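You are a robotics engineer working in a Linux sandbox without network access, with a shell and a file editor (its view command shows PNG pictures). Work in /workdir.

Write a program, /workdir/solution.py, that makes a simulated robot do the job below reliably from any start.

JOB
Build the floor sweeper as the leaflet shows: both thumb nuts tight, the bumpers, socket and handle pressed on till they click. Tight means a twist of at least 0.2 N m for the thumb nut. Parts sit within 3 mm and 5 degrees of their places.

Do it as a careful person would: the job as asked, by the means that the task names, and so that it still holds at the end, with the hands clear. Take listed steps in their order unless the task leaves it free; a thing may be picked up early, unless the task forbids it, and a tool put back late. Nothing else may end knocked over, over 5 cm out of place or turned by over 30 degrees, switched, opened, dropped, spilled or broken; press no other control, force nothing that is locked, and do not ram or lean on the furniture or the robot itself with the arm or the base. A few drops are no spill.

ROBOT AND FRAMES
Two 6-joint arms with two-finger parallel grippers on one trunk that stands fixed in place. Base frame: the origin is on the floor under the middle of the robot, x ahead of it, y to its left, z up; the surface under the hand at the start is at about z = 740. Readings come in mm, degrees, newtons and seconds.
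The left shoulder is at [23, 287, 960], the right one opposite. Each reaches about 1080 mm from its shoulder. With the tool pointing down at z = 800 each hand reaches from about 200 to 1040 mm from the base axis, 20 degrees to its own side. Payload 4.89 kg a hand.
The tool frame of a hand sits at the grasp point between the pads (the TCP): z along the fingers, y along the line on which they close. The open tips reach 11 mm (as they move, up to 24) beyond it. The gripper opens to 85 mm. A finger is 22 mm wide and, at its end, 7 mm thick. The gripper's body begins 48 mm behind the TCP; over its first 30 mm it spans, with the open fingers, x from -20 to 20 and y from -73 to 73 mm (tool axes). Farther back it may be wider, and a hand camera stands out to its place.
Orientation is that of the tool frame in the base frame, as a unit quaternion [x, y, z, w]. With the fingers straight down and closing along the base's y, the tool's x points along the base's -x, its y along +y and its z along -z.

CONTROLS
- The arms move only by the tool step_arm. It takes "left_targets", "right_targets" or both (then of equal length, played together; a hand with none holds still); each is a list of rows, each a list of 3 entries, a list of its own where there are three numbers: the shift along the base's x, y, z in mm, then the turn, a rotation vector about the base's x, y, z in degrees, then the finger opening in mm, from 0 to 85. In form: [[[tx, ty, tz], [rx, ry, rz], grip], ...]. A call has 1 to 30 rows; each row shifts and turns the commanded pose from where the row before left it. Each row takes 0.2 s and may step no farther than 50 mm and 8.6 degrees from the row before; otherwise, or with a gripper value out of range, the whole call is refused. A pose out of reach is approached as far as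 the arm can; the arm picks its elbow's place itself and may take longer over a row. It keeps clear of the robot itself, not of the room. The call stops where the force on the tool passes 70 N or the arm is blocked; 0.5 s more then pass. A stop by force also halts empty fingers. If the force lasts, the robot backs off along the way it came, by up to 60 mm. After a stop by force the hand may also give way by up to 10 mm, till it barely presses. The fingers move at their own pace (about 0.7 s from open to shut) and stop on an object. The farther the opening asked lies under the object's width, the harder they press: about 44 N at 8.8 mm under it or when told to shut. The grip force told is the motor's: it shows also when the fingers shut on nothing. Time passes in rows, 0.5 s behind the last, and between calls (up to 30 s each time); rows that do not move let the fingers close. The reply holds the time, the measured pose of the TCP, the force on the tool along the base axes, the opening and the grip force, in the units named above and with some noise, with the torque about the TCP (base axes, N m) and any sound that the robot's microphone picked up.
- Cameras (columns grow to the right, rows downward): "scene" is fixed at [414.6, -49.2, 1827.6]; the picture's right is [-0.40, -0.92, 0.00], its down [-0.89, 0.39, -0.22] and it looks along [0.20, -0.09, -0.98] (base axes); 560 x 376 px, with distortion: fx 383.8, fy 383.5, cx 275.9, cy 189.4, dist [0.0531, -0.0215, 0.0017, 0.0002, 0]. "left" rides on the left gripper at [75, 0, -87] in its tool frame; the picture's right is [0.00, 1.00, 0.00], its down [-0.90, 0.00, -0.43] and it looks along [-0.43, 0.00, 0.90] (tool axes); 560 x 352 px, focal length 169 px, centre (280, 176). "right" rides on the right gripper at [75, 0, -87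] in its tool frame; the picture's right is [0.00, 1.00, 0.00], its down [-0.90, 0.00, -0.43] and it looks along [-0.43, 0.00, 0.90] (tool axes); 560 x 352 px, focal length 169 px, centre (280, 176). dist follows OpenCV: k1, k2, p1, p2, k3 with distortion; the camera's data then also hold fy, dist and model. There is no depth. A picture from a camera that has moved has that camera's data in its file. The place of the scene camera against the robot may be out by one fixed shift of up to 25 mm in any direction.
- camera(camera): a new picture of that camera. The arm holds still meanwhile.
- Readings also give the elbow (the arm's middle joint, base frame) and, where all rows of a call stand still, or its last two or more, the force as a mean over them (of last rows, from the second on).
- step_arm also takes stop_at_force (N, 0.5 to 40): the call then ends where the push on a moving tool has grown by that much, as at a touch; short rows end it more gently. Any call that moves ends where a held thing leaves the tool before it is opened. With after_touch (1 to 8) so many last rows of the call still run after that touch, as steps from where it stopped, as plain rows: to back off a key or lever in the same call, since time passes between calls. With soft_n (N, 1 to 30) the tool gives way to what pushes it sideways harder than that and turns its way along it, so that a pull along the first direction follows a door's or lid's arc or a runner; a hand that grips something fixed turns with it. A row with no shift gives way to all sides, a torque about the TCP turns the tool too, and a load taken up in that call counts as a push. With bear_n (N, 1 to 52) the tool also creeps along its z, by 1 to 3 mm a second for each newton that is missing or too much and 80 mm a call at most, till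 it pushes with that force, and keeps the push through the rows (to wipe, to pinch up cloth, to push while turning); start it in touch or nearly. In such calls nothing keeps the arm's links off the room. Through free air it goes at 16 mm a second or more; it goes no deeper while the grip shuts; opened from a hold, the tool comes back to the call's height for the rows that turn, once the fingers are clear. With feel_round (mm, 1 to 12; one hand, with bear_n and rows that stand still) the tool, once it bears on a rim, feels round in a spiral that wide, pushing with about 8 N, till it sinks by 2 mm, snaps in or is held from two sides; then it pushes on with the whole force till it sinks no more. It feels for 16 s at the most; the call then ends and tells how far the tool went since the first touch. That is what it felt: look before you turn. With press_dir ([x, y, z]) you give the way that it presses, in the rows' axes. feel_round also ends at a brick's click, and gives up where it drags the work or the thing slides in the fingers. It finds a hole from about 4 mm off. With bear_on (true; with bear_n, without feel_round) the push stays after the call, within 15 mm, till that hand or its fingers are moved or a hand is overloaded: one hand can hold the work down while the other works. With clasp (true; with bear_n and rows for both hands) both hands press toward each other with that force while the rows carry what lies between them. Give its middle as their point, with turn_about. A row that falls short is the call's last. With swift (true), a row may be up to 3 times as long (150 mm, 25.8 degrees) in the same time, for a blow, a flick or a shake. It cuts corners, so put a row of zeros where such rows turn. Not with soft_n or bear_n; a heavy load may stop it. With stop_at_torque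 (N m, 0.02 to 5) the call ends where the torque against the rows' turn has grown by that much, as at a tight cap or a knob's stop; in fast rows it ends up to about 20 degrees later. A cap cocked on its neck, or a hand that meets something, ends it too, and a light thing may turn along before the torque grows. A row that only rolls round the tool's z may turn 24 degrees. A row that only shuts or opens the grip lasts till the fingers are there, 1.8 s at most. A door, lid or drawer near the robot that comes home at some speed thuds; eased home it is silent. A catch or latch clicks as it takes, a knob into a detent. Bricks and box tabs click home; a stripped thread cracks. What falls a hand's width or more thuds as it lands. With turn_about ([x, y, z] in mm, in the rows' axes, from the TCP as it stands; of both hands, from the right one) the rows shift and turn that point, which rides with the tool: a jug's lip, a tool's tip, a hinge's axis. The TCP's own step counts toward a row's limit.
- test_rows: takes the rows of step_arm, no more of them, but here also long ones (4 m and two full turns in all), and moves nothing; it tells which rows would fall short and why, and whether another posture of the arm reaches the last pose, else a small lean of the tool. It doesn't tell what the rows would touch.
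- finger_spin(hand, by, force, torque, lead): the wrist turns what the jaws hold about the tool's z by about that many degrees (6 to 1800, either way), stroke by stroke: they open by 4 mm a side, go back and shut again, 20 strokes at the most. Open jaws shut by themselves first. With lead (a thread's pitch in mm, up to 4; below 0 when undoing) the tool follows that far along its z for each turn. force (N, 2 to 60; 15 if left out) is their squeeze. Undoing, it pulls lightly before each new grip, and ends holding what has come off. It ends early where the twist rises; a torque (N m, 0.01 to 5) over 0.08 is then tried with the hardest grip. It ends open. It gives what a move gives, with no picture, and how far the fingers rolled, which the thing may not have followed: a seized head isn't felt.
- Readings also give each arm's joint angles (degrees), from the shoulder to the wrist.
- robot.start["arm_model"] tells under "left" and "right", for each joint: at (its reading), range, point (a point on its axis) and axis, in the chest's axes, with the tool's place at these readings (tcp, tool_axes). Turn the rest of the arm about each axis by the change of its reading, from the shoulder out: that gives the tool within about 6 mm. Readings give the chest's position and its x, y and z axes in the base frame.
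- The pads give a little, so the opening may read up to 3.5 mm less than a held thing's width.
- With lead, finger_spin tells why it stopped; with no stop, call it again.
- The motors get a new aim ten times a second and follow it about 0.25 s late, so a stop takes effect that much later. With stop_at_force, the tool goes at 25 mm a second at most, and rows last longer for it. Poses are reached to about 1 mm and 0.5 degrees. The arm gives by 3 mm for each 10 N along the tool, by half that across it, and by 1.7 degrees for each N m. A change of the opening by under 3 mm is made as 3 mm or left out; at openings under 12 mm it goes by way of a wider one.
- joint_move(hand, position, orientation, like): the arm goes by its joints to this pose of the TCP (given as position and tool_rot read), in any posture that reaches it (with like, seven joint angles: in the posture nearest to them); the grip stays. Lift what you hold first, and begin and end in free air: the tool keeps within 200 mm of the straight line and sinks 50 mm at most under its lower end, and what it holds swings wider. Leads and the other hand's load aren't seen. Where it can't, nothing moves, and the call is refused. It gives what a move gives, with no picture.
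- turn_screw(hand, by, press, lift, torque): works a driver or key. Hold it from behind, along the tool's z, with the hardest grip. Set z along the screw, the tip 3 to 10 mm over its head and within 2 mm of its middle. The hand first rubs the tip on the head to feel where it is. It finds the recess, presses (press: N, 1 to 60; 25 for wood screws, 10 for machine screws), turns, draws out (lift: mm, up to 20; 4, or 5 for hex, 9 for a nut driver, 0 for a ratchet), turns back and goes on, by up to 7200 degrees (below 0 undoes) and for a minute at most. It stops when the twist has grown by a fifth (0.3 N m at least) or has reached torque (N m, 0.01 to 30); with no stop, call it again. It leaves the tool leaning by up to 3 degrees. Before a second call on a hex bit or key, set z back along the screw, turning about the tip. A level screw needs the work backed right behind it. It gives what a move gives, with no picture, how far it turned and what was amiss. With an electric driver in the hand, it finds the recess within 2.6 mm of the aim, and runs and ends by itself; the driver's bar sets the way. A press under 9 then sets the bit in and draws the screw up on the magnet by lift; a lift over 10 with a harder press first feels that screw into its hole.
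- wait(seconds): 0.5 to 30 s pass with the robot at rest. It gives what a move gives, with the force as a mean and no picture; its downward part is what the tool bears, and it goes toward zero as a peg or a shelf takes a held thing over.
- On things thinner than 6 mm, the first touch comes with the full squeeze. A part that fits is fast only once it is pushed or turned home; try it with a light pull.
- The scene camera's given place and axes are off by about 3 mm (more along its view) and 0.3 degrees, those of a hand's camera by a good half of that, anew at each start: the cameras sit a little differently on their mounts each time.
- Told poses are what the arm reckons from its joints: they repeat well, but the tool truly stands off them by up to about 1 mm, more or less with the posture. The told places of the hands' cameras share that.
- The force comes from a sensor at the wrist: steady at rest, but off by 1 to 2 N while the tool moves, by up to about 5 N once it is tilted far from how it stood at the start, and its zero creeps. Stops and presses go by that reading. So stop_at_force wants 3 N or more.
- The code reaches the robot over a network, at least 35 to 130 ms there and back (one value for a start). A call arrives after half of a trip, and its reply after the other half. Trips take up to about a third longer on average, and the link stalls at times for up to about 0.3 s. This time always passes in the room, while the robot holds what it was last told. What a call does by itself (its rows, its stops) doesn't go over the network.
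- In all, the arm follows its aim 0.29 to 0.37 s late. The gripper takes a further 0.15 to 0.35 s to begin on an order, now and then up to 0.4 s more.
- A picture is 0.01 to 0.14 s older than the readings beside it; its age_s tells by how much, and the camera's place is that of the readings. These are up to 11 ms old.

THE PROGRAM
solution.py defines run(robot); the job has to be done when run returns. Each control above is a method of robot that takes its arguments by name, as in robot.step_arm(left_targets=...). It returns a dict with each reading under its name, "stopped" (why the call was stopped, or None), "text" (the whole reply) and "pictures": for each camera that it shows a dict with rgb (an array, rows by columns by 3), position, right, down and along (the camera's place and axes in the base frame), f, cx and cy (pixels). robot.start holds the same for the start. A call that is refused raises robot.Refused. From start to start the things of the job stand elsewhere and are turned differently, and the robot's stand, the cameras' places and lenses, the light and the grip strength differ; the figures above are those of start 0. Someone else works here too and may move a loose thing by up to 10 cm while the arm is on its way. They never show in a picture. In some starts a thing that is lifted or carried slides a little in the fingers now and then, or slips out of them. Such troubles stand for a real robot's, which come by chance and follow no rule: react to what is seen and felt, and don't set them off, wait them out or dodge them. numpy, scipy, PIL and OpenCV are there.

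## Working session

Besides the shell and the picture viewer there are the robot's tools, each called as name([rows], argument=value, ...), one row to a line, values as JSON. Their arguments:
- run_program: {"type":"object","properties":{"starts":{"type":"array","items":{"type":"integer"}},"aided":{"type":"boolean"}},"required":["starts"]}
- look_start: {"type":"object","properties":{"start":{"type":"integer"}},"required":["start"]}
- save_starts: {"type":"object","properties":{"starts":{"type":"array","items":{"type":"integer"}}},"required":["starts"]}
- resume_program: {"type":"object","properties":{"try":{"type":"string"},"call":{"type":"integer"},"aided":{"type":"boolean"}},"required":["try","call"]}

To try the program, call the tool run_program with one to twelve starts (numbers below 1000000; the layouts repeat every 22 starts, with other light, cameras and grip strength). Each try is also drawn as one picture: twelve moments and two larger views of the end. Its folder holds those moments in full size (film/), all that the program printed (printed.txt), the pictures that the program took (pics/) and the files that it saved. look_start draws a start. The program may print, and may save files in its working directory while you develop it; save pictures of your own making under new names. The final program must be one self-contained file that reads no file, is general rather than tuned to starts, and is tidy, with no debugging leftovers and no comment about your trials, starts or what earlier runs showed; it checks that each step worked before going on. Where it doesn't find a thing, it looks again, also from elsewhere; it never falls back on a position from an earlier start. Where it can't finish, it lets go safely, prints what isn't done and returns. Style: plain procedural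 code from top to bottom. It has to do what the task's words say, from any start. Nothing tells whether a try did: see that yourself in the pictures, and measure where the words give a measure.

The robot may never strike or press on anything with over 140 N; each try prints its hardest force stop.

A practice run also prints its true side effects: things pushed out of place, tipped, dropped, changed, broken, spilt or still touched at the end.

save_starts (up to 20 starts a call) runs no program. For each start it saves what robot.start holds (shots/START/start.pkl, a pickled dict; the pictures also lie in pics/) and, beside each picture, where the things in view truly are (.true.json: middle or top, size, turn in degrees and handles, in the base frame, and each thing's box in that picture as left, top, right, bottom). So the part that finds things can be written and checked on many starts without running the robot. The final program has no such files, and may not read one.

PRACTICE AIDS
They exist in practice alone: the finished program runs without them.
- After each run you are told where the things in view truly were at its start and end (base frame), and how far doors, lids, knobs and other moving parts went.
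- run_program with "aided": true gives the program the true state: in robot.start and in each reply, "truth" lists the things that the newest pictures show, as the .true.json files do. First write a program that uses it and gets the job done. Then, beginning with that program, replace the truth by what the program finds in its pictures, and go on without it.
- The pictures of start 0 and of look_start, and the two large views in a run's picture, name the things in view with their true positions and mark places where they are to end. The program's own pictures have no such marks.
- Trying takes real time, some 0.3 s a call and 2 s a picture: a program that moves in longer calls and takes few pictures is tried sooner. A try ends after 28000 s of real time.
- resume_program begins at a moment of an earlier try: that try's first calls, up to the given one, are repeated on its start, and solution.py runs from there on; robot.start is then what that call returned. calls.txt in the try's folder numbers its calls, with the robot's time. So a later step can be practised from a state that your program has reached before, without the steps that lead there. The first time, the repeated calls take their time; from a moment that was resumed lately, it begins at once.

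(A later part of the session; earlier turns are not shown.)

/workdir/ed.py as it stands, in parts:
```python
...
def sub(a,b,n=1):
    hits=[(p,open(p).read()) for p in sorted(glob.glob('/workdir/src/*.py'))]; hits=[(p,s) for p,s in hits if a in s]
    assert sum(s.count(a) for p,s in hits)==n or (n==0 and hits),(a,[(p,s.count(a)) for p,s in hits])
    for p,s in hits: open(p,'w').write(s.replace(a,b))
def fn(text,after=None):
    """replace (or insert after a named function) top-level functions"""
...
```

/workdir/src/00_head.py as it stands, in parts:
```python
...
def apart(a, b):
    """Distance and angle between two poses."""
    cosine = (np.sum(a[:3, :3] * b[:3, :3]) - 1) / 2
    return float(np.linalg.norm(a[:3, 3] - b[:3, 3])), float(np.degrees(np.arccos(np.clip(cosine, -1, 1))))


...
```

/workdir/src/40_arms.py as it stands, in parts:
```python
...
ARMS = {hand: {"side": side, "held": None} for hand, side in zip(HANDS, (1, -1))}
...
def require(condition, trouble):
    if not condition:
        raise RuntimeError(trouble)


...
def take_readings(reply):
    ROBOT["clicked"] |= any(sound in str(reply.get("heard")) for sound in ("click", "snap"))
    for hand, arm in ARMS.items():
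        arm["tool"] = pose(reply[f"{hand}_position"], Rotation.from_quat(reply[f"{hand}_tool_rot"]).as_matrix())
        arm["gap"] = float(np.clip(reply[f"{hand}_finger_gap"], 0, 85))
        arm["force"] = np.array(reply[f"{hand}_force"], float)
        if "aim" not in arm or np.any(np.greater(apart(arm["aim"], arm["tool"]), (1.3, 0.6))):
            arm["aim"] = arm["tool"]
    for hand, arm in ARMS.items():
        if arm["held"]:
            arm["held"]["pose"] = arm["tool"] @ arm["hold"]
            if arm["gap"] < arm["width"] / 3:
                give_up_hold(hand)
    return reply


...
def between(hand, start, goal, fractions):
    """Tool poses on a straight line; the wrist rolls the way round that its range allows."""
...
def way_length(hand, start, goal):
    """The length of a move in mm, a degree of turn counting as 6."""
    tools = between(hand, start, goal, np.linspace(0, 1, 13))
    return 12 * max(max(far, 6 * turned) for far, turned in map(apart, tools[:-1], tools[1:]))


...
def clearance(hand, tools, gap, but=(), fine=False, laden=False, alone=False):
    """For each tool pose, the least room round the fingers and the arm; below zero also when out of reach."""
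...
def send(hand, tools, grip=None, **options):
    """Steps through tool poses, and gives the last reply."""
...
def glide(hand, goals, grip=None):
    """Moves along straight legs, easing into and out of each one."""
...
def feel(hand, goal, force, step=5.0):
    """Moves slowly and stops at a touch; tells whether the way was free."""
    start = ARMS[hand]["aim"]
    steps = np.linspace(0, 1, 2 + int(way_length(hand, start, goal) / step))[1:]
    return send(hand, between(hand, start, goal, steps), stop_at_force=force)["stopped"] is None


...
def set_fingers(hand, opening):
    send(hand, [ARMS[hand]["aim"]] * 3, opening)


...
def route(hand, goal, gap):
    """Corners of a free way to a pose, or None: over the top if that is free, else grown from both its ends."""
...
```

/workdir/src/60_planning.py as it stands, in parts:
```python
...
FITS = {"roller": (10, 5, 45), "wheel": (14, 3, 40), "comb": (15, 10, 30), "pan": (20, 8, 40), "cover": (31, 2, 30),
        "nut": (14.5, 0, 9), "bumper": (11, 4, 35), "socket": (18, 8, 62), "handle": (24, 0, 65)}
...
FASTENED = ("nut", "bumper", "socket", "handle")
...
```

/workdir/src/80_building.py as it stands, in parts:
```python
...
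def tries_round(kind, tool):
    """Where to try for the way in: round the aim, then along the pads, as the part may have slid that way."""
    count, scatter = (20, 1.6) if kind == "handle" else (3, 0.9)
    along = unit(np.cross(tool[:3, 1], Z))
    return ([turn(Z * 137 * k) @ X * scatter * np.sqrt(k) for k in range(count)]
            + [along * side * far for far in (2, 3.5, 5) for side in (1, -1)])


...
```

```bash
cd /workdir && cat src/70_handling.py src/80_building.py src/90_job.py
```

```text
# ---------------------------------------------------------------- handling

def take(hand, thing, grasp, width):
    """From the stand-off: looks once more, moves in and shuts the fingers on a part."""
    arm, view = ARMS[hand], snap(hand)
    twin = ARMS[other(hand)]
    others = bodies(thing) + [(fingers_model(round(twin["gap"])), twin["tool"])]
    place, merit = fit_and_rate([view], [paint_table(view, others[-1:])], thing["shape"], thing["pose"],
                                (0.7, 0.7, 0.4, 0.6, 0.6, 0.6), others, (3, 2, 1.5))
    log("take", thing["kind"], offset_of(place, thing["pose"]), merit)
    mark("take", [view], thing["kind"], place)
    if merit < (FAR_FIT if twin["held"] or thing["tries"] > 1 else GOOD_FIT):
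        require(twin["held"], f"the {thing['kind']} is not where it was")
        place = thing["pose"]
    goal = place @ grasp
    glide(hand, [backed(goal, 32)])
    if feel(hand, goal, 6):
        settle(hand, goal)
    require(apart(arm["tool"], goal)[0] < 2.5, f"the fingers met something on the way to the {thing['kind']}")
    set_fingers(hand, 0)
    if abs(arm["gap"] - width + 1) > 4:
        set_fingers(hand, width + 14)
        raise RuntimeError(f"the fingers did not shut on the {thing['kind']} as planned")
    miss = offset_of(inverse(goal) @ arm["tool"], np.eye(4)) * [1, 0, 1, 0, 1, 0]
    arm.update(held=thing, width=width, merit=0.0)
    arm["hold"] = inverse(squared(thing["kind"], grasp, width) @ nudged(np.eye(4), miss))


def let_go(hand, play=5):
    arm = ARMS[hand]
    arm["held"] = None
    set_fingers(hand, arm["width"] + play)


def draw_out(thing):
    """Draws a hemmed-in part into the open with the finger tips; tells whether there was a way to."""
    plan = plan_drag(thing)
    if plan is None:
        return False
    hand, tool, shift = plan
    park(other(hand))
    if not travel(hand, shifted(tool, Z * 35), 0):
        return False
    set_fingers(hand, 0)
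    feel(hand, tool, 3, 2.5)
    start = ARMS[hand]["tool"]
    log("drag touch", start[2, 3] - tool[2, 3], ARMS[hand]["force"])
    feel(hand, shifted(ARMS[hand]["aim"], shift), 9)
    thing.update(pose=shifted(thing["pose"], (ARMS[hand]["tool"] - start)[:3, 3] * [1, 1, 0]), astray=True)
    lift(hand, tool[2, 3] + 35 - start[2, 3])
    return True


def pick_up(thing, seat):
    """Lifts a part off the bench; gives the hand that holds it."""
    kind = thing["kind"]
    thing.update(tries=thing["tries"] + 1, astray=False)
    plan = plan_pick(thing, seat, 0)
    if plan is None:
        require(thing["tries"] % 3 == 0 or not draw_out(thing), f"the {kind} had to be drawn into the open first")
        plan = plan_pick(thing, seat, 2)
    require(plan, f"the fingers can't get at the {kind}")
    hand, grasp, width, opening = plan
    park(other(hand))
    require(travel(hand, backed(thing["pose"] @ grasp, STAND_OFF), opening), f"no way leads to the {kind}")
    take(hand, thing, grasp, width)
    lift(hand, 30)
    check_hold(hand, snap(hand))
    return hand


def free_spots(margin):
    """Points of the bench in reach of both hands, those with much room round them first."""
    return map_points(0)[::10, ::10].reshape(-1, 3)[np.argsort(-spot_merits(margin)[::10, ::10], axis=None)]


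def over_bare_bench(hand):
    """Carries a part to a little above a free spot, the tool leaning as it does or, failing that, less."""
    arm = ARMS[hand]
    shape = arm["held"]["shape"]
    spots = free_spots(shape["radius"] + 50)[:40]
    for righting in (0, 0.5, 1):
        tool = pose(rotation=turn(righting * turn_of(turn_onto(arm["tool"][:3, 2], -Z)))) @ arm["tool"]
        corners = apply(tool @ arm["hold"], shape["corners"])
        foot = inverse(pose([*corners.mean(axis=0)[:2], corners[:, 2].min() - 35])) @ tool
        goals = (pose(spot, turn(Z * yaw)) @ foot for spot in spots for yaw in (0, 45, -45, 90, -90, 180))
        roomy = (goal for goal in goals if clearance(hand, goal[None], arm["gap"], laden=True)[0] > 20
                 and arm_room(hand, shifted(goal, -Z * 35)[None])[0] > 10)
        if any(travel(hand, goal) for goal in itertools.islice(roomy, 3)):
            return
    raise RuntimeError("no way leads to a free spot")


def hand_over(giver, seat):
    """Passes a part to the other hand, so that it is held in a way that suits its seat."""
    taker, arm = other(giver), ARMS[giver]
    thing = arm["held"]
    _, width, grasp = plan_handover(thing["kind"], arm["hold"], arm["width"], placing_costs(taker, thing, seat))
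    if grasp is None:
        put_down(giver)
        raise RuntimeError(f"the {thing['kind']} has to be taken anew")
    for attempt, spot in enumerate(np.repeat(free_spots(60)[:50], 6, axis=0)):
        tool = meeting_pose(giver, arm["hold"] @ grasp, spot + Z * RANDOM.uniform(70, 90 + 2 * attempt))
        tool = nudged(tool, RANDOM.normal(size=6) * min(attempt, 20))
        way = np.array([backed(tool @ arm["hold"] @ grasp, back) for back in (0, STAND_OFF)])
        about = jostled(np.tile(way, (15, 1, 1)), way[0], 3 - attempt / 100)
        if (clearance(giver, np.array([tool, backed(tool, STAND_OFF)]), arm["width"], laden=True, alone=True).min() > 20
                and clearance(taker, way, width + 14, alone=True).min() > 20 and posture(taker, about)[0].min() > 0
                and room_between(taker, way, width + 4, tool, arm["width"]).min() > 0):
            break
    else:
        raise RuntimeError("the hands have no room to meet")
    log("handover", attempt, tool[:3, 3], tool[:3, 2], way[0][:3, 2])
    require(travel(giver, tool), "no way leads to where the hands meet")
    check_hold(giver, snap(giver))
    require(travel(taker, backed(thing["pose"] @ grasp, STAND_OFF), width + 12), "no way leads to where the hands meet")
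    take(taker, thing, grasp, width)
    let_go(giver, 10)
    glide(giver, [backed(arm["aim"], STAND_OFF)])
    check_hold(taker, snap(taker))
    return taker


def put_down(hand):
    """Lays a held part on a free spot of the bench."""
    over_bare_bench(hand)
    feel(hand, shifted(ARMS[hand]["aim"], -Z * 45), 4)
    let_go(hand, 14)
    glide(hand, [backed(ARMS[hand]["aim"], STAND_OFF)])


# ---------------------------------------------------------------- putting a part in its seat

LYING = turn(Y * 90)
SEATS = {"roller": [pose((0, 0, 19.3), LYING)],
         "wheel": [pose((x, y, 19.3), LYING) for x in (-84, 84) for y in (-40, 40)],
         "comb": [pose((0, y, 25)) for y in (-25, 25)],
         "pan": [pose((0, y, 7)) for y in (-50.3, 50.3)],
         "cover": [pose((0, 0, WALL_TOP))],
         "nut": [pose((x, 0, 50.1)) for x in (-STUD_X, STUD_X)],
         "bumper": [pose((x, PIN_Y, 17)) for x in (-PIN_X, PIN_X)],
         "socket": [pose((0, 0, 39.4))],
         "handle": [pose((0, 0, 40))]}


def base_of(kind):
    """The pose of the part that takes a part of this kind."""
    return things("cover" if kind in ("socket", "handle") else "chassis")[0]["pose"]


def free_seat(thing):
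    """The nearest seat for a part that is still free."""
    kind, base = thing["kind"], base_of(thing["kind"])
    free = [seat for seat in SEATS[kind]
            if all(apart(base @ seat, built["pose"])[0] > 20 for built in things(kind, "built"))]
    return min(free, key=lambda seat: apart(base @ seat, thing["pose"])[0])


def lies_in(thing, seat):
    """Whether a part lies in a seat, ready to be fastened if it is of that kind."""
    kind = thing["kind"]
    goal = base_of(kind) @ seat
    off = thing["pose"][:3, 3] - goal[:3, 3]
    lean = angle(thing["pose"][:3, 2], goal[:3, 2])
    lean = min(lean, 180 - lean) if kind in REVERSIBLE else lean
    if kind in FASTENED:
        return np.hypot(*off[:2]) < 4 and off[2] < FITS[kind][0] - 4 and lean < 15
    return np.linalg.norm(off) < 2.5 and lean < 4 and thing["tries"] % 2 == 0


def fetch(hand, thing, seat):
    """Gets a part into a hand that can seat it; gives that hand, the part's seat and the tool's lowest height."""
    base = base_of(thing["kind"])
    if hand is None:
        hand = pick_up(thing, base @ seat)
    else:
        park(other(hand))
        over_bare_bench(hand)
        ARMS[hand]["merit"] = 0.0
        check_hold(hand, snap(hand))
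        thing["tries"] += 1
        if thing["kind"] != "handle" and not (ARMS[hand]["merit"] and thing["tries"] % 4):
            put_down(hand)
            raise RuntimeError(f"the {thing['kind']} has to be taken anew")
    for _ in range(3):
        arm = ARMS[hand]
        cost, place, rise = plan_placing(hand, thing, arm["hold"], arm["width"], base @ seat)
        log("placing", hand, cost, rise)
        if cost < np.inf:
            return hand, inverse(base) @ place, (place @ inverse(arm["hold"]))[2, 3] + rise
        hand = hand_over(hand, base @ seat)
    raise RuntimeError(f"the {thing['kind']} can't be held in a way that suits its seat")


def over_seat(hand, seat, height=0):
    """The tool pose in which the held part is that high over its seat."""
    arm = ARMS[hand]
    return shifted(base_of(arm["held"]["kind"]) @ seat @ inverse(arm["hold"]), Z * height)


def height_over(hand, seat):
    thing = ARMS[hand]["held"]
    return thing["pose"][2, 3] - (base_of(thing["kind"]) @ seat)[2, 3]


def bring_over(hand, seat):
    """Carries a part to a little above its seat, by way of a look straight down at that seat."""
    kind = ARMS[hand]["held"]["kind"]
    height = FITS[kind][0] + 35
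    park(other(hand))
    goal = over_seat(hand, seat, height)
    aside = shifted(goal, Z * 15 - goal[:3, 0] * [1, 1, 0] * (120 if kind == "cover" else 45))
    if clearance(hand, aside[None], ARMS[hand]["gap"], laden=True)[0] > 12 and travel(hand, aside):
        views = [snap(hand)]
    else:
        views = look_at(hand, apply(sweeper()["pose"], sweeper()["shape"]["skin"][:60]))
    for view in views:
        check_hold(hand, view)
    if not follow_sweeper(views):
        refind_sweeper(hand)
    require(travel(hand, over_seat(hand, seat, height - 10)), f"no way leads to the seat of the {kind}")


def way_in(kind, seat, rise):
    """The poses by which a part enters its seat. A comb, whose slots have no lead at their ends, goes in slanting."""
    if kind != "comb":
        return [shifted(seat, Z * (FITS[kind][0] + 3)), shifted(seat, Z * (rise or -1.5))]
    slanting = [seat @ pose(at, turn(Y * 3.5)) for at in ((-1.5, 0, 22), (-1.5, 0, 10.5), (2.5, 0, 10.5))]
    return slanting + [seat @ pose((1.5, 0, min(rise, 8)))]


def tries_round(kind, tool):
    """Where to try for the way in: round the aim, then along the pads, as the part may have slid that way."""
    count, scatter = (20, 1.6) if kind == "handle" else (3, 0.9)
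    along = unit(np.cross(tool[:3, 1], Z))
    return ([turn(Z * 137 * k) @ X * scatter * np.sqrt(k) for k in range(count)]
            + [along * side * far for far in (2, 3.5, 5) for side in (1, -1)])


def lower_in(hand, seat, lowest):
    """Lowers a held part into its seat, feeling for the way in, and lets go of it there."""
    kind = ARMS[hand]["held"]["kind"]
    entry = FITS[kind][0]
    ROBOT["clicked"] = False
    feel(hand, over_seat(hand, seat, entry + 6), 5)
    for aside in tries_round(kind, ARMS[hand]["tool"]):
        view = snap(hand)
        check_hold(hand, view, thorough=False)
        follow_sweeper([view])
        rise = np.clip(round(lowest - over_seat(hand, seat)[2, 3]), 0, FITS[kind][1])
        enough = entry - (6 if kind == "nut" else 4.5) if kind in FASTENED else min(rise + 3, 10)
        first, *rest = (shifted(over_seat(hand, stage), aside) for stage in way_in(kind, seat, rise))
        settle(hand, first)
        for stage in rest:
            if not feel(hand, stage, 6, 3) and ARMS[hand]["tool"][2, 3] > stage[2, 3] + 2:
                break
        log("lowered", kind, aside[:2], offset_of(inverse(base_of(kind)) @ ARMS[hand]["held"]["pose"], seat), rise, ARMS[hand]["force"])
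        if kind in FASTENED and kind != "handle" and height_over(hand, seat) > enough:
            bear_down(hand, 8, feel_round=3)
            log("felt round", height_over(hand, seat))
        strayed = np.linalg.norm(ARMS[hand]["tool"][:2, 3] - rest[-1][:2, 3]) > 5.5
        if (height_over(hand, seat) <= enough and not strayed) or (kind in FASTENED and ROBOT["clicked"]):
            let_go(hand, 8 if kind in FASTENED else 5)
            glide(hand, [backed(ARMS[hand]["aim"], 45 if kind == "handle" else 35)])
            return
        lift(hand, max(3, entry + 6 - height_over(hand, seat)))
    raise RuntimeError(f"the {kind} does not go into its seat")


# ---------------------------------------------------------------- checking and fastening

TIGHT = 0.3
PITCH = 1.0


def top_of(thing):
    return np.append(middle_of(thing)[:2], apply(thing["pose"], thing["shape"]["corners"])[:, 2].max())


def upright_tools(hand, spot, leans):
    """Tool poses whose shut tips touch a spot from above, the handiest first."""
    yaws = heading(sweeper()["pose"][:3, 0]) + np.arange(0, 360, 30)
    tools = np.array([pose(spot + Z * 11 * abs(np.sin(np.radians(lean))), turn(Z * yaw) @ turn(Y * lean) @ DOWN)
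                      for yaw in yaws for lean in leans]) @ pose(-Z * tip_of(0))
    costs = 3 * pose_cost(hand, tools) + np.abs(roll_of(hand, tools) - roll_of(hand, ARMS[hand]["tool"][None])) / 200
    return tools[np.argsort(costs + np.tile(np.abs(leans), len(yaws)) / 10)[:np.sum(costs < np.inf)]]


def touch(hand, thing, spot, sweep=()):
    """Sets the shut fingers on a spot on a part, clear of the other hand's sweep; gives how much too high it lies."""
    tools = upright_tools(hand, spot, range(-45, 46, 15))
    for there in sweep:
        tools = tools[room_between(hand, tools, 0, there, 45) > 10] if len(tools) else tools
    free = (tool for tool in tools if clearance(hand, tool[None], 0, [thing], fine=True)[0] > 0.4)
    for tool in itertools.islice(free, 3):
        if travel(hand, shifted(tool, Z * 18), 0):
            if ARMS[hand]["gap"] > 1:
                set_fingers(hand, 0)
            feel(hand, shifted(tool, -Z * 6), 4, 2.5)
            log("touch", thing["kind"], ARMS[hand]["tool"][2, 3] - tool[2, 3], tool[:3, 2])
            return ARMS[hand]["tool"][2, 3] - tool[2, 3]
    raise RuntimeError(f"no way leads to the top of the {thing['kind']}")


def check_seated(hand, thing):
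    """Feels whether a part is down in its place; a comb at both ends, since it can lie aslant."""
    for along in (-45, 45) if thing["kind"] == "comb" else [0]:
        proud = touch(hand, thing, top_of(thing) + along * thing["pose"][:3, 0])
        lift(hand, 22)
        require(abs(proud) < 2.2, f"the {thing['kind']} does not sit in its place")


def share_work(hand, spot):
    """The hand that is to work at a spot, if possible this one, and where the other one can hold the cover down."""
    cover = sweeper()["pose"]
    end = -55 * np.sign(apply(inverse(cover), spot)[0])
    rests = apply(cover, [(end, y, COVER_TOP) for y in (-45, 45)])
    for worker in (hand, other(hand)):
        aside = (spot[1] - rests[:, 1]) * ARMS[worker]["side"]
        if aside.max() > 0:
            break
    park(other(worker))
    return worker, rests[np.argmax(aside + np.linalg.norm(rests - spot, axis=1))]


def hold_down(hand, rest, sweep=()):
    require(abs(touch(hand, sweeper(), rest, sweep)) < 4, "the cover does not lie where it should")
    bear_down(hand, 25, bear_on=True)


def spin(hand, degrees):
    """Turns a nut stroke by stroke; tells whether it met the twist of a tight one."""
    lead = PITCH if degrees > 0 else -PITCH
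    reply = take_readings(call("finger_spin", hand=hand, by=degrees, torque=TIGHT, lead=lead))
    ARMS[hand].update(grip=ARMS[hand]["gap"], aim=ARMS[hand]["tool"])
    return "torque asked" in reply["text"]


def tighten(hand, thing):
    """Screws a nut down its stud while the other hand keeps the sweeper from turning along."""
    hand, rest = share_work(hand, top_of(thing))
    tools = upright_tools(hand, top_of(thing) - Z * 9, [0])
    tool = next((tool for tool in tools[:4] if travel(hand, shifted(tool, Z * 25), 42)), None)
    require(tool is not None, "no way leads to the nut")
    hold_down(other(hand), rest, [tool @ pose(rotation=turn(Z * yaw)) for yaw in range(0, 360, 20)])
    follow_sweeper([snap(hand)])
    tool = pose([*top_of(thing)[:2], tool[2, 3]], tool[:3, :3])
    require(feel(hand, tool, 6), "the fingers met something on the way to the nut")
    settle(hand, tool)
    set_fingers(hand, 0)
    require(abs(ARMS[hand]["gap"] - 26) < 3, "the fingers did not shut on the nut")
    if thing["tries"] > 2:
        spin(hand, -400)
        glide(hand, [tool])
        set_fingers(hand, 0)
    bear_down(hand, 5)
    for _ in range(5):
        tight = spin(hand, 1080)
        if tight:
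            break
        glide(hand, [tool])
    for each in (hand, other(hand)):
        lift(each, 30)
    require(tight, "the nut does not get tight")
    check_seated(hand, thing)


def press_home(hand, thing):
    """Presses on a part, harder and harder, till it clicks. The ears overhang, so a bumper needs both hands."""
    both = thing["kind"] == "bumper"
    if both:
        hand, rest = share_work(hand, top_of(thing))
    proud = touch(hand, thing, top_of(thing))
    require(-3 < proud < FITS[thing["kind"]][0] - 3, f"the {thing['kind']} does not stand in its seat")
    home = ARMS[hand]["tool"][2, 3] - proud
    if both:
        hold_down(other(hand), rest)
    for force in (15, 28, 40, 52):
        bear_down(hand, force)
        if ROBOT["clicked"]:
            break
    proud = ARMS[hand]["tool"][2, 3] - home
    log("pressed", thing["kind"], force, proud, ROBOT["clicked"])
    for each in (hand, other(hand))[:1 + both]:
        lift(each, 45)
    require(abs(proud) < (3 if ROBOT["clicked"] else 0.6), f"the {thing['kind']} does not click home")


# ---------------------------------------------------------------- the job

def add_part(kind):
    """Builds in one part, or goes on with one that is in the fingers or already in its seat."""
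    hand = next((hand for hand in HANDS if ARMS[hand]["held"]), None)
    thing = ARMS[hand]["held"] if hand else locate(kind)
    seat = free_seat(thing)
    if hand or not lies_in(thing, seat):
        hand, seat, lowest = fetch(hand, thing, seat)
        bring_over(hand, seat)
        lower_in(hand, seat, lowest)
    else:
        hand = nearest_hand(middle_of(thing))
        thing["tries"] += 1
    thing.update(pose=base_of(kind) @ seat, state="built")
    try:
        (tighten if kind == "nut" else press_home if kind in FASTENED else check_seated)(hand, thing)
    except SETBACKS:
        thing.update(state="loose", astray=True)
        raise


def withdraw():
    """Takes both hands out of whatever they were at, and out of postures that no way leads from."""
    for hand in HANDS * 2:
        arm = ARMS[hand]
        if not arm["held"] and arm["gap"] > arm["grip"] + 2:
            set_fingers(hand, arm["gap"] + 8)
        if clearance(hand, arm["tool"][None], arm["gap"], laden=True)[0] < 12:
            goal = shifted(arm["aim"], Z * 30) if arm["held"] else backed(arm["aim"], 40)
            goals = jostled(np.tile(goal, (300, 1, 1)), goal, np.linspace(0, 25, 300)[:, None])
            feel(hand, goals[np.argmax(posture(hand, goals)[0] > 3)], 15)


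def clear_hands():
    """Lays down what is still held and takes the hands away."""
    withdraw()
    for hand in sorted(HANDS, key=lambda hand: bool(ARMS[hand]["held"])):
        if ARMS[hand]["held"]:
            put_down(hand)
        park(hand)


def persevere(name, action, tries):
    """Does something, and tries again after a setback; tells whether it worked."""
    for attempt in range(tries):
        try:
            if attempt:
                withdraw()
            action()
            return True
        except SETBACKS as trouble:
            print(f"{name}: {trouble}")
            log("TROUBLE", name, trouble if type(trouble) is RuntimeError else _tb.format_exc())
    return False


def run(robot):
    connect(robot)
    left = [kind for kind, seats in SEATS.items() for _ in seats]
    if persevere("looking round", lambda: calibrate(take_stock()), 3):
        _state("stock")
        while left and persevere(left[0], functools.partial(add_part, left[0]), 10):
            _state(left[0])
            ROBOT["clicked"] = False
            del left[0]
    persevere("clearing the hands", clear_hands, 3)
    print(f"Not built in: {', '.join(left)}." if left else "The sweeper is built.")
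```

```bash
cd /workdir && grep -rh "held thing left" runs/*/log.txt runs/*/*/calls.txt runs/*/calls.txt 2>/dev/null | cut -c1-260 | sort | uniq | head -8; ls runs | tail -15; cat devhook.py
```

```text
[100 294s]    . step right 30 0.00  p (671.80 -312.90 839.50) F (0.00 -0.70 0.10) T (0.10 0.00 -0.02) gap 0.00 38.50 stopped in row 10 (right hand): the held thing left the tool; the commanded pose is now the measured one
[101 292s]    . step right 29 0.00  p (659.00 100.70 834.60) F (0.10 0.20 3.00) T (-0.36 0.01 0.01) gap 0.00 30.30 stopped in row 27 (right hand): the held thing left the tool; the commanded pose is now the measured one
[106 305s]    . step right 2 0.00  p (521.00 -58.50 812.20) F (-0.50 0.10 -0.40) T (-0.02 -0.10 0.02) gap 0.00 37.90 stopped in row 2 (right hand): the held thing left the tool; the commanded pose is now the measured one
[115 318s]    . step right 30 0.00  p (464.90 -201.30 837.30) F (-3.30 0.80 -0.30) T (0.00 -0.41 -0.33) gap 0.00 6.90 stopped in row 22 (right hand): the held thing left the tool; the commanded pose is now the measured one
[117 332s]    . step left 24 0.00  p (481.30 -14.90 890.50) F (1.00 2.50 -0.20) T (-0.29 0.10 -0.24) gap 0.00 41.10 heard: thud | stopped in row 8 (left hand): the held thing left the tool; the commanded pose is now the measured one
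[123 302s]    . step right 30 0.00  p (610.20 -305.00 840.00) F (0.00 0.30 -0.60) T (-0.02 0.01 0.01) gap 0.00 39.30 stopped in row 5 (right hand): the held thing left the tool; the commanded pose is now the measured one
[161 436s]    . step right 18 0.00  p (570.30 -146.60 836.20) F (0.20 0.20 -0.40) T (0.03 0.02 0.01) gap 0.00 29.30 stopped in row 7 (right hand): the held thing left the tool; the commanded pose is now the measured one
[164 436s]    . step right 23 0.00  p (439.10 -120.10 843.30) F (4.00 0.00 1.80) T (-0.14 0.29 0.55) gap 1.20 1.70 heard: thud | stopped in row 22 (right hand): the held thing left the tool; the commanded pose is now the measured one
024_start230
024_start231
025_start222
025_start224
025_start228
025_start232
025_start233
025_start234
025_start235
025_start236
025_start237
025_start238
025_start239
025_start240
026_start228

# ================================================================ DEV
import pickle as _pk, time as _tm, traceback as _tb
np.set_printoptions(precision=2, suppress=True, linewidth=250)
_D = {"n": 0, "clock": 0, "t0": _tm.time()}
_LOG = open("log.txt", "w")
_TR = open("trace.pkl", "wb")
def _fmt(a):
    if isinstance(a, (float, np.floating)): return "%.2f" % a
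    if isinstance(a, (list, tuple)): return "(" + " ".join(map(_fmt, a)) + ")"
    return str(a)
def log(*a):
    _LOG.write("[%d %.0fs] " % (_D["n"], _D["clock"]) + " ".join(map(_fmt, a)) + "\n"); _LOG.flush()
def _world():
    return [{k: v for k, v in t.items() if k not in ("shape", "views")} for t in THINGS]
def _dump(**k):
    _pk.dump(k, _TR); _TR.flush()
def _state(tag):
    _dump(what="state", tag=tag, n=_D["n"], things=_world(), mount=dict(MOUNT), cast=dict(CAST),
          room={k: (np.packbits(v), v.shape) if isinstance(v, np.ndarray) and v.dtype == bool else v for k, v in ROOM.items() if k != "clutter"},
          arms={h: {k: v for k, v in a.items() if k != "held"} for h, a in ARMS.items()})
    log("STATE", tag)
def _restore(st):
    THINGS[:] = [dict(t, shape=SHAPES[t["kind"]]) for t in st["things"]]
    MOUNT.update(st["mount"]); CAST.update(st["cast"])
    for k, v in st["room"].items():
        ROOM[k] = np.unpackbits(v[0])[:v[1][0] * v[1][1]].reshape(v[1]) > 0 if isinstance(v, tuple) else v
    if "height" in ROOM: spread_clutter()
    for h in HANDS: ARMS[h].update(st["arms"][h])
class _Link:
    def __init__(s, r): s.r = r; s.start = r.start; s.Refused = r.Refused
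    def __getattr__(s, name):
        def f(**k):
            _D["n"] += 1
            r = getattr(s.r, name)(**k)
            _D["clock"] = r.get("clock", _D["clock"]); _D["last"] = r
            if r.get("truth"): _D["truth"] = r["truth"]
            if name != "camera":
                h = k.get("hand") or ("left" if "left_targets" in k else "right")
                rows = k.get(h + "_targets", [])
                opt = {a: b for a, b in k.items() if not a.endswith("targets")}
                log("   .", name[:4], h, len(rows), rows[-1][2] if rows else "", opt or "", "p", r.get(h + "_position"), "F", r.get(h + "_force"), "T", r.get(h + "_wrist_torque"),
                    "gap", r.get(h + "_finger_gap"), r.get(h + "_finger_force"),
                    " | ".join(l[:260] for l in r["text"].split("\n") if not l.startswith(("left", "right", "clock", "chest"))).replace("the force on the tool changed by as much as was asked; the commanded pose now lies on the row's line, as far along as", "TOUCH"))
            return r
        return f
_mv = make_view
def make_view(picture, hand, tool, gap):
    v = _mv(picture, hand, tool, gap); v["n"] = _D["n"]
    _dump(what="view", n=_D["n"], hand=hand, tool=tool, gap=gap, picture={k: x for k, x in picture.items() if k != "rgb"}, things=_world(), mount=dict(MOUNT), cast=dict(CAST), truth=_D.get("truth"))
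    log("   . view", hand)
    return v
def mark(tag, views, kind, place):
    _dump(what="fit", tag=tag, n=_D["n"], views=[v["n"] for v in views], kind=kind, place=place, things=_world(), mount=dict(MOUNT))
_run = globals().get("run")
def run(robot):
    try:
        (globals().get("devrun") or _run)(_Link(robot))
    except Exception:
        log(_tb.format_exc()); print(_tb.format_exc()[-700:])
    _state("end")
    print("calls", _D["n"], "clock", _D["clock"], "real", round(_tm.time() - _D["t0"]), "cpu", round(_tm.process_time()))
```

```bash
cd /workdir && grep -h -A3 "held thing left the tool; the" runs/*/log.txt | grep -o "gap [0-9.]* [0-9.]*.\{0,60\}\|^--" | cut -c1-70 | awk '/held thing|stopped in row/{split($0,a," "); if (a[2]>2.5) {print; p=3; next}} p>0{print "      ",$0; p--}' | head -70
```

```text
gap 24.40 0.00 heard: thud | stopped in row 20 (right hand): the held 
       gap 24.40 0.10 
       --
       gap 0.00 25.00 heard: thud | stopped in row 7 (right hand): the held t
gap 25.90 0.10 heard: thud | stopped in row 6 (right hand): the held t
       gap 0.00 30.20 
       --
       gap 0.00 38.50 stopped in row 10 (right hand): the held thing left the
gap 15.20 2.10 stopped in row 3 (left hand): the held thing left the t
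       gap 0.00 38.00 
       --
       gap 0.00 32.60 heard: thud | stopped in row 20 (right hand): the held 
gap 18.80 1.30 stopped in row 5 (right hand): the held thing left the 
       gap 0.00 32.80 
```

```bash
cd /workdir && cat > /tmp/p.py <<'EOF'
import sys; sys.path.insert(0,'/workdir')
from ed import *
sub('''            if arm["gap"] < arm["width"] / 3:
''','''            if arm["gap"] < arm["width"] / 3 or f"({hand} hand): the held thing left" in str(reply.get("stopped")):
''')
sub('''    for aside in tries_round(kind, ARMS[hand]["tool"]):
''','''    for attempt, aside in enumerate(tries_round(kind, ARMS[hand]["tool"])):
''')
sub('''        enough = entry - (6 if kind == "nut" else 4.5) if kind in FASTENED else min(rise + 3, 10)
''','''        enough = deep_enough(kind, rise, attempt)
''')
fn('''def deep_enough(kind, rise, attempt):
    """The height over its seat at which a part counts as having gone in. One that is held askew stops higher."""
    entry = FITS[kind][0]
    if kind in FASTENED:
        return entry - (6 if kind == "nut" else 4.5)
    return min(rise + 3 + attempt, max(rise + 3, entry / 2), 10)
''',after='tries_round')
fn('''def glide(hand, goals):
    """Moves along straight legs, easing into and out of each one."""
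    tools, start = [], ARMS[hand]["aim"]
    for goal in goals:
        steps = np.linspace(0, 1, 3 + int(way_length(hand, start, goal) / 30))[1:]
        tools.extend(between(hand, start, goal, steps ** 2 * (3 - 2 * steps)))
        start = goal
    stopped = send(hand, tools)["stopped"]
    require(not stopped, f"a move was stopped: {stopped}")
''')
fn('''def stretches_of(hand, corners):
    """Cuts a way into straight stretches: whether each is narrow, and the pose at its end."""
    arm, stretches = ARMS[hand], []
    for start, goal in zip([arm["aim"]] + corners, corners):
        tools = between(hand, start, goal, np.linspace(0, 1, 2 + int(way_length(hand, start, goal) / 10))[1:])
        room = np.min([clearance(hand, tools, gap, laden=True) for gap in (arm["gap"], arm["grip"])], axis=0)
        narrow = ndimage.binary_dilation(room < 8, iterations=2)
        stretches += [(narrow[k], tools[k]) for k in np.flatnonzero(narrow[1:] != narrow[:-1])] + [(narrow[-1], goal)]
    return stretches


def travel(hand, goal, grip=None):
    """Goes to a pose by a free way, feeling along where that is narrow; tells whether it got there."""
    arm = ARMS[hand]
    corners = route(hand, goal, arm["gap"] if grip is None else grip)
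    if corners is None and grip is not None and arm["gap"] > grip + 5:
        set_fingers(hand, grip)
        corners = route(hand, goal, grip)
    if corners is None:
        return False
    arm["grip"] = arm["grip"] if grip is None else float(grip)
    for narrow, stretches in itertools.groupby(stretches_of(hand, corners), key=lambda stretch: stretch[0]):
        ends = [end for _, end in stretches]
        if narrow:
            log("narrow", hand, len(ends), apart(arm["aim"], ends[-1]))
            require(all(feel(hand, end, 10) for end in ends), "the hand met something on its way")
        else:
            glide(hand, ends)
    if 1.3 < apart(arm["tool"], goal)[0] < 12:
        glide(hand, [goal])
    return apart(arm["tool"], goal)[0] < 3
''',after='route')
EOF
python3 /tmp/p.py; grep -n "def travel\|def stretches_of" src/*.py; grep -n "glide(.*grip\|send(" src/*.py
```

```text
src/40_arms.py:299:def stretches_of(hand, corners):
src/40_arms.py:310:def travel(hand, goal, grip=None):
src/40_arms.py:192:def send(hand, tools, grip=None, **options):
src/40_arms.py:215:    stopped = send(hand, tools)["stopped"]
src/40_arms.py:223:    return send(hand, between(hand, start, goal, steps), stop_at_force=force)["stopped"] is None
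src/40_arms.py:235:        send(hand, [goal] * 2)
src/40_arms.py:239:    send(hand, [ARMS[hand]["aim"]] * 3, opening)
src/40_arms.py:247:    send(hand, [ARMS[hand]["aim"]] * 4, bear_n=force, press_dir=[0, 0, -1], **options)
```

```bash
cd /workdir && sed -n 188,335p src/40_arms.py && grep -n "deep_enough" -A6 src/80_building.py | head -40 && grep -n "held thing left" src/*.py
```

```text
    room = np.minimum(room, room_around(carried(tools, np.vstack(points)), but, 10 if fine else 30).min(axis=1))
    return room if alone else np.minimum(room, room_between(hand, tools, gap, twin["tool"], twin["gap"]))


def send(hand, tools, grip=None, **options):
    """Steps through tool poses, and gives the last reply."""
    arm = ARMS[hand]
    arm["grip"] = arm["grip"] if grip is None else float(np.clip(grip, 0, 85))
    for begin in range(0, len(tools), 30):
        require(not begin or np.all(np.less(apart(arm["tool"], tools[begin - 1]), (12, 4))), "the arm fell short")
        batch = list(tools[begin:begin + 30])
        steps = [offset_of(to, since) for since, to in zip([tools[begin - 1] if begin else arm["aim"]] + batch, batch)]
        rows = [[step[:3].tolist(), step[3:].tolist(), arm["grip"]] for step in steps]
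        arm["aim"] = batch[-1]
        reply = take_readings(call("step_arm", **{f"{hand}_targets": rows}, **options))
        if reply["stopped"]:
            break
    return reply


def glide(hand, goals):
    """Moves along straight legs, easing into and out of each one."""
    tools, start = [], ARMS[hand]["aim"]
    for goal in goals:
        steps = np.linspace(0, 1, 3 + int(way_length(hand, start, goal) / 30))[1:]
        tools.extend(between(hand, start, goal, steps ** 2 * (3 - 2 * steps)))
        start = goal
    stopped = send(hand, tools)["stopped"]
    require(not stopped, f"a move was stopped: {stopped}")


def feel(hand, goal, force, step=5.0):
    """Moves slowly and stops at a touch; tells whether the way was free."""
    start = ARMS[hand]["aim"]
    steps = np.linspace(0, 1, 2 + int(way_length(hand, start, goal) / step))[1:]
    return send(hand, between(hand, start, goal, steps), stop_at_force=force)["stopped"] is None


def settle(hand, goal):
    """Moves to a near pose and trims what the joints' friction leaves over."""
    arm = ARMS[hand]
    glide(hand, [goal])
    for _ in range(2):
        error = offset_of(arm["tool"], goal)
        if np.linalg.norm(error[:3]) < 0.5 and np.linalg.norm(error[3:]) < 0.25:
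            break
        arm["aim"] = nudged(goal, error * (1 if np.linalg.norm(error[:3]) > 1.3 else 0.5))
        send(hand, [goal] * 2)


def set_fingers(hand, opening):
    send(hand, [ARMS[hand]["aim"]] * 3, opening)


def lift(hand, height):
    glide(hand, [shifted(ARMS[hand]["aim"], Z * height)])


def bear_down(hand, force, **options):
    send(hand, [ARMS[hand]["aim"]] * 4, bear_n=force, press_dir=[0, 0, -1], **options)


def backed(tool, distance):
    return shifted(tool, -distance * tool[:3, 2])


def raised(hand, tool, height):
    """A pose lifted till the fingers and their load are that high, and drawn in as far as the reach demands."""
    arm = ARMS[hand]
    low = tool[2, 3] - 25
    if arm["held"]:
        low = min(low, apply(tool @ arm["hold"], arm["held"]["shape"]["corners"])[:, 2].min())
    tool = shifted(tool, Z * max(0, ROOM["bench"] + height - low))
    spare = posture(hand, tool[None])[0][0]
    return shifted(tool, unit((tool[:3, 3] - arm["base"]) * [1, 1, 0]) * min(0, 1.3 * spare - 3) * (spare != -100))


def leg_is_free(hand, a, b, gaps, ends, wanted):
    """Whether a straight leg has the room wanted; near the (pose, room) ends of the whole way it needs less."""
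    tools, need = between(hand, a, b, np.linspace(0, 1, 2 + int(way_length(hand, a, b) / wanted / 0.7))[1:]), wanted
    for end, room in ends:
        gone = np.linalg.norm(tools[:, :3, 3] - end[:3, 3], axis=1)
        need = np.minimum(need, max(room, -5) - 2 + np.maximum(0, gone - 40) * wanted / 150)
    return all(np.all(clearance(hand, tools, gap, laden=True) >= need) for gap in gaps)


def route(hand, goal, gap):
    """Corners of a free way to a pose, or None: over the top if that is free, else grown from both its ends."""
    start, gaps = ARMS[hand]["aim"], {round(gap), round(ARMS[hand]["gap"])}
    ends = [(end, min(clearance(hand, end[None], g, laden=True)[0] for g in gaps)) for end in (start, goal)]
    for height in [0] * (apart(start, goal)[0] < 90) + [70, 110, 170, 250, 330]:
        corners = [start, raised(hand, start, height), raised(hand, goal, height), goal]
        if all(leg_is_free(hand, a, b, gaps, ends, 24) for a, b in zip(corners, corners[1:])):
            log("route", hand, 0, height)
            return [b for a, b in zip(corners, corners[1:]) if b is goal or max(apart(a, b)) > 0.5]
    ways = ([[start]], [[goal]])
    for attempt in range(1200 * (ends[1][1] > -7)):
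        side = int(len(ways[1]) < len(ways[0]))
        way, size = ways[side][RANDOM.integers(len(ways[side]))], RANDOM.uniform(0.1, 1)
        corner = nudged(way[-1], size * RANDOM.normal([-40, 0, 40, 0, 0, 0], [80, 80, 40, 12, 12, 30]))
        corner, wanted = raised(hand, corner, RANDOM.uniform(0, 330) * size), max(6.0, 18 - attempt / 30)
        if corner[2, 3] < ROOM["bench"] + 500 and leg_is_free(hand, way[-1], corner, gaps, ends, wanted):
            ways[side].append(way + [corner])
            forth, back = ways[0][-1], ways[1][-1]
            if leg_is_free(hand, forth[-1], back[-1], gaps, ends, wanted):
                log("route", hand, attempt + 1, len(forth), len(back))
                return forth[1:] + back[::-1]
    log("NO ROUTE", hand, start[:3, 3], goal[:3, 3], [room for _, room in ends])
    return None


def stretches_of(hand, corners):
    """Cuts a way into straight stretches: whether each is narrow, and the pose at its end."""
    arm, stretches = ARMS[hand], []
    for start, goal in zip([arm["aim"]] + corners, corners):
        tools = between(hand, start, goal, np.linspace(0, 1, 2 + int(way_length(hand, start, goal) / 10))[1:])
        room = np.min([clearance(hand, tools, gap, laden=True) for gap in (arm["gap"], arm["grip"])], axis=0)
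        narrow = ndimage.binary_dilation(room < 8, iterations=2)
        stretches += [(narrow[k], tools[k]) for k in np.flatnonzero(narrow[1:] != narrow[:-1])] + [(narrow[-1], goal)]
    return stretches


def travel(hand, goal, grip=None):
    """Goes to a pose by a free way, feeling along where that is narrow; tells whether it got there."""
    arm = ARMS[hand]
    corners = route(hand, goal, arm["gap"] if grip is None else grip)
    if corners is None and grip is not None and arm["gap"] > grip + 5:
        set_fingers(hand, grip)
        corners = route(hand, goal, grip)
    if corners is None:
        return False
    arm["grip"] = arm["grip"] if grip is None else float(grip)
    for narrow, stretches in itertools.groupby(stretches_of(hand, corners), key=lambda stretch: stretch[0]):
        ends = [end for _, end in stretches]
        if narrow:
            log("narrow", hand, len(ends), apart(arm["aim"], ends[-1]))
            require(all(feel(hand, end, 10) for end in ends), "the hand met something on its way")
        else:
            glide(hand, ends)
    if 1.3 < apart(arm["tool"], goal)[0] < 12:
        glide(hand, [goal])
    return apart(arm["tool"], goal)[0] < 3


def parked(hand):
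    return pose([400, ARMS[hand]["side"] * 560, ROOM["bench"] + 350], DOWN)


109:def deep_enough(kind, rise, attempt):
110-    """The height over its seat at which a part counts as having gone in. One that is held askew stops higher."""
111-    entry = FITS[kind][0]
112-    if kind in FASTENED:
113-        return entry - (6 if kind == "nut" else 4.5)
114-    return min(rise + 3 + attempt, max(rise + 3, entry / 2), 10)
115-
--
128:        enough = deep_enough(kind, rise, attempt)
129-        first, *rest = (shifted(over_seat(hand, stage), aside) for stage in way_in(kind, seat, rise))
130-        settle(hand, first)
131-        for stage in rest:
132-            if not feel(hand, stage, 6, 3) and ARMS[hand]["tool"][2, 3] > stage[2, 3] + 2:
133-                break
134-        log("lowered", kind, aside[:2], offset_of(inverse(base_of(kind)) @ ARMS[hand]["held"]["pose"], seat), rise, ARMS[hand]["force"])
src/40_arms.py:41:            if arm["gap"] < arm["width"] / 3 or f"({hand} hand): the held thing left" in str(reply.get("stopped")):
```

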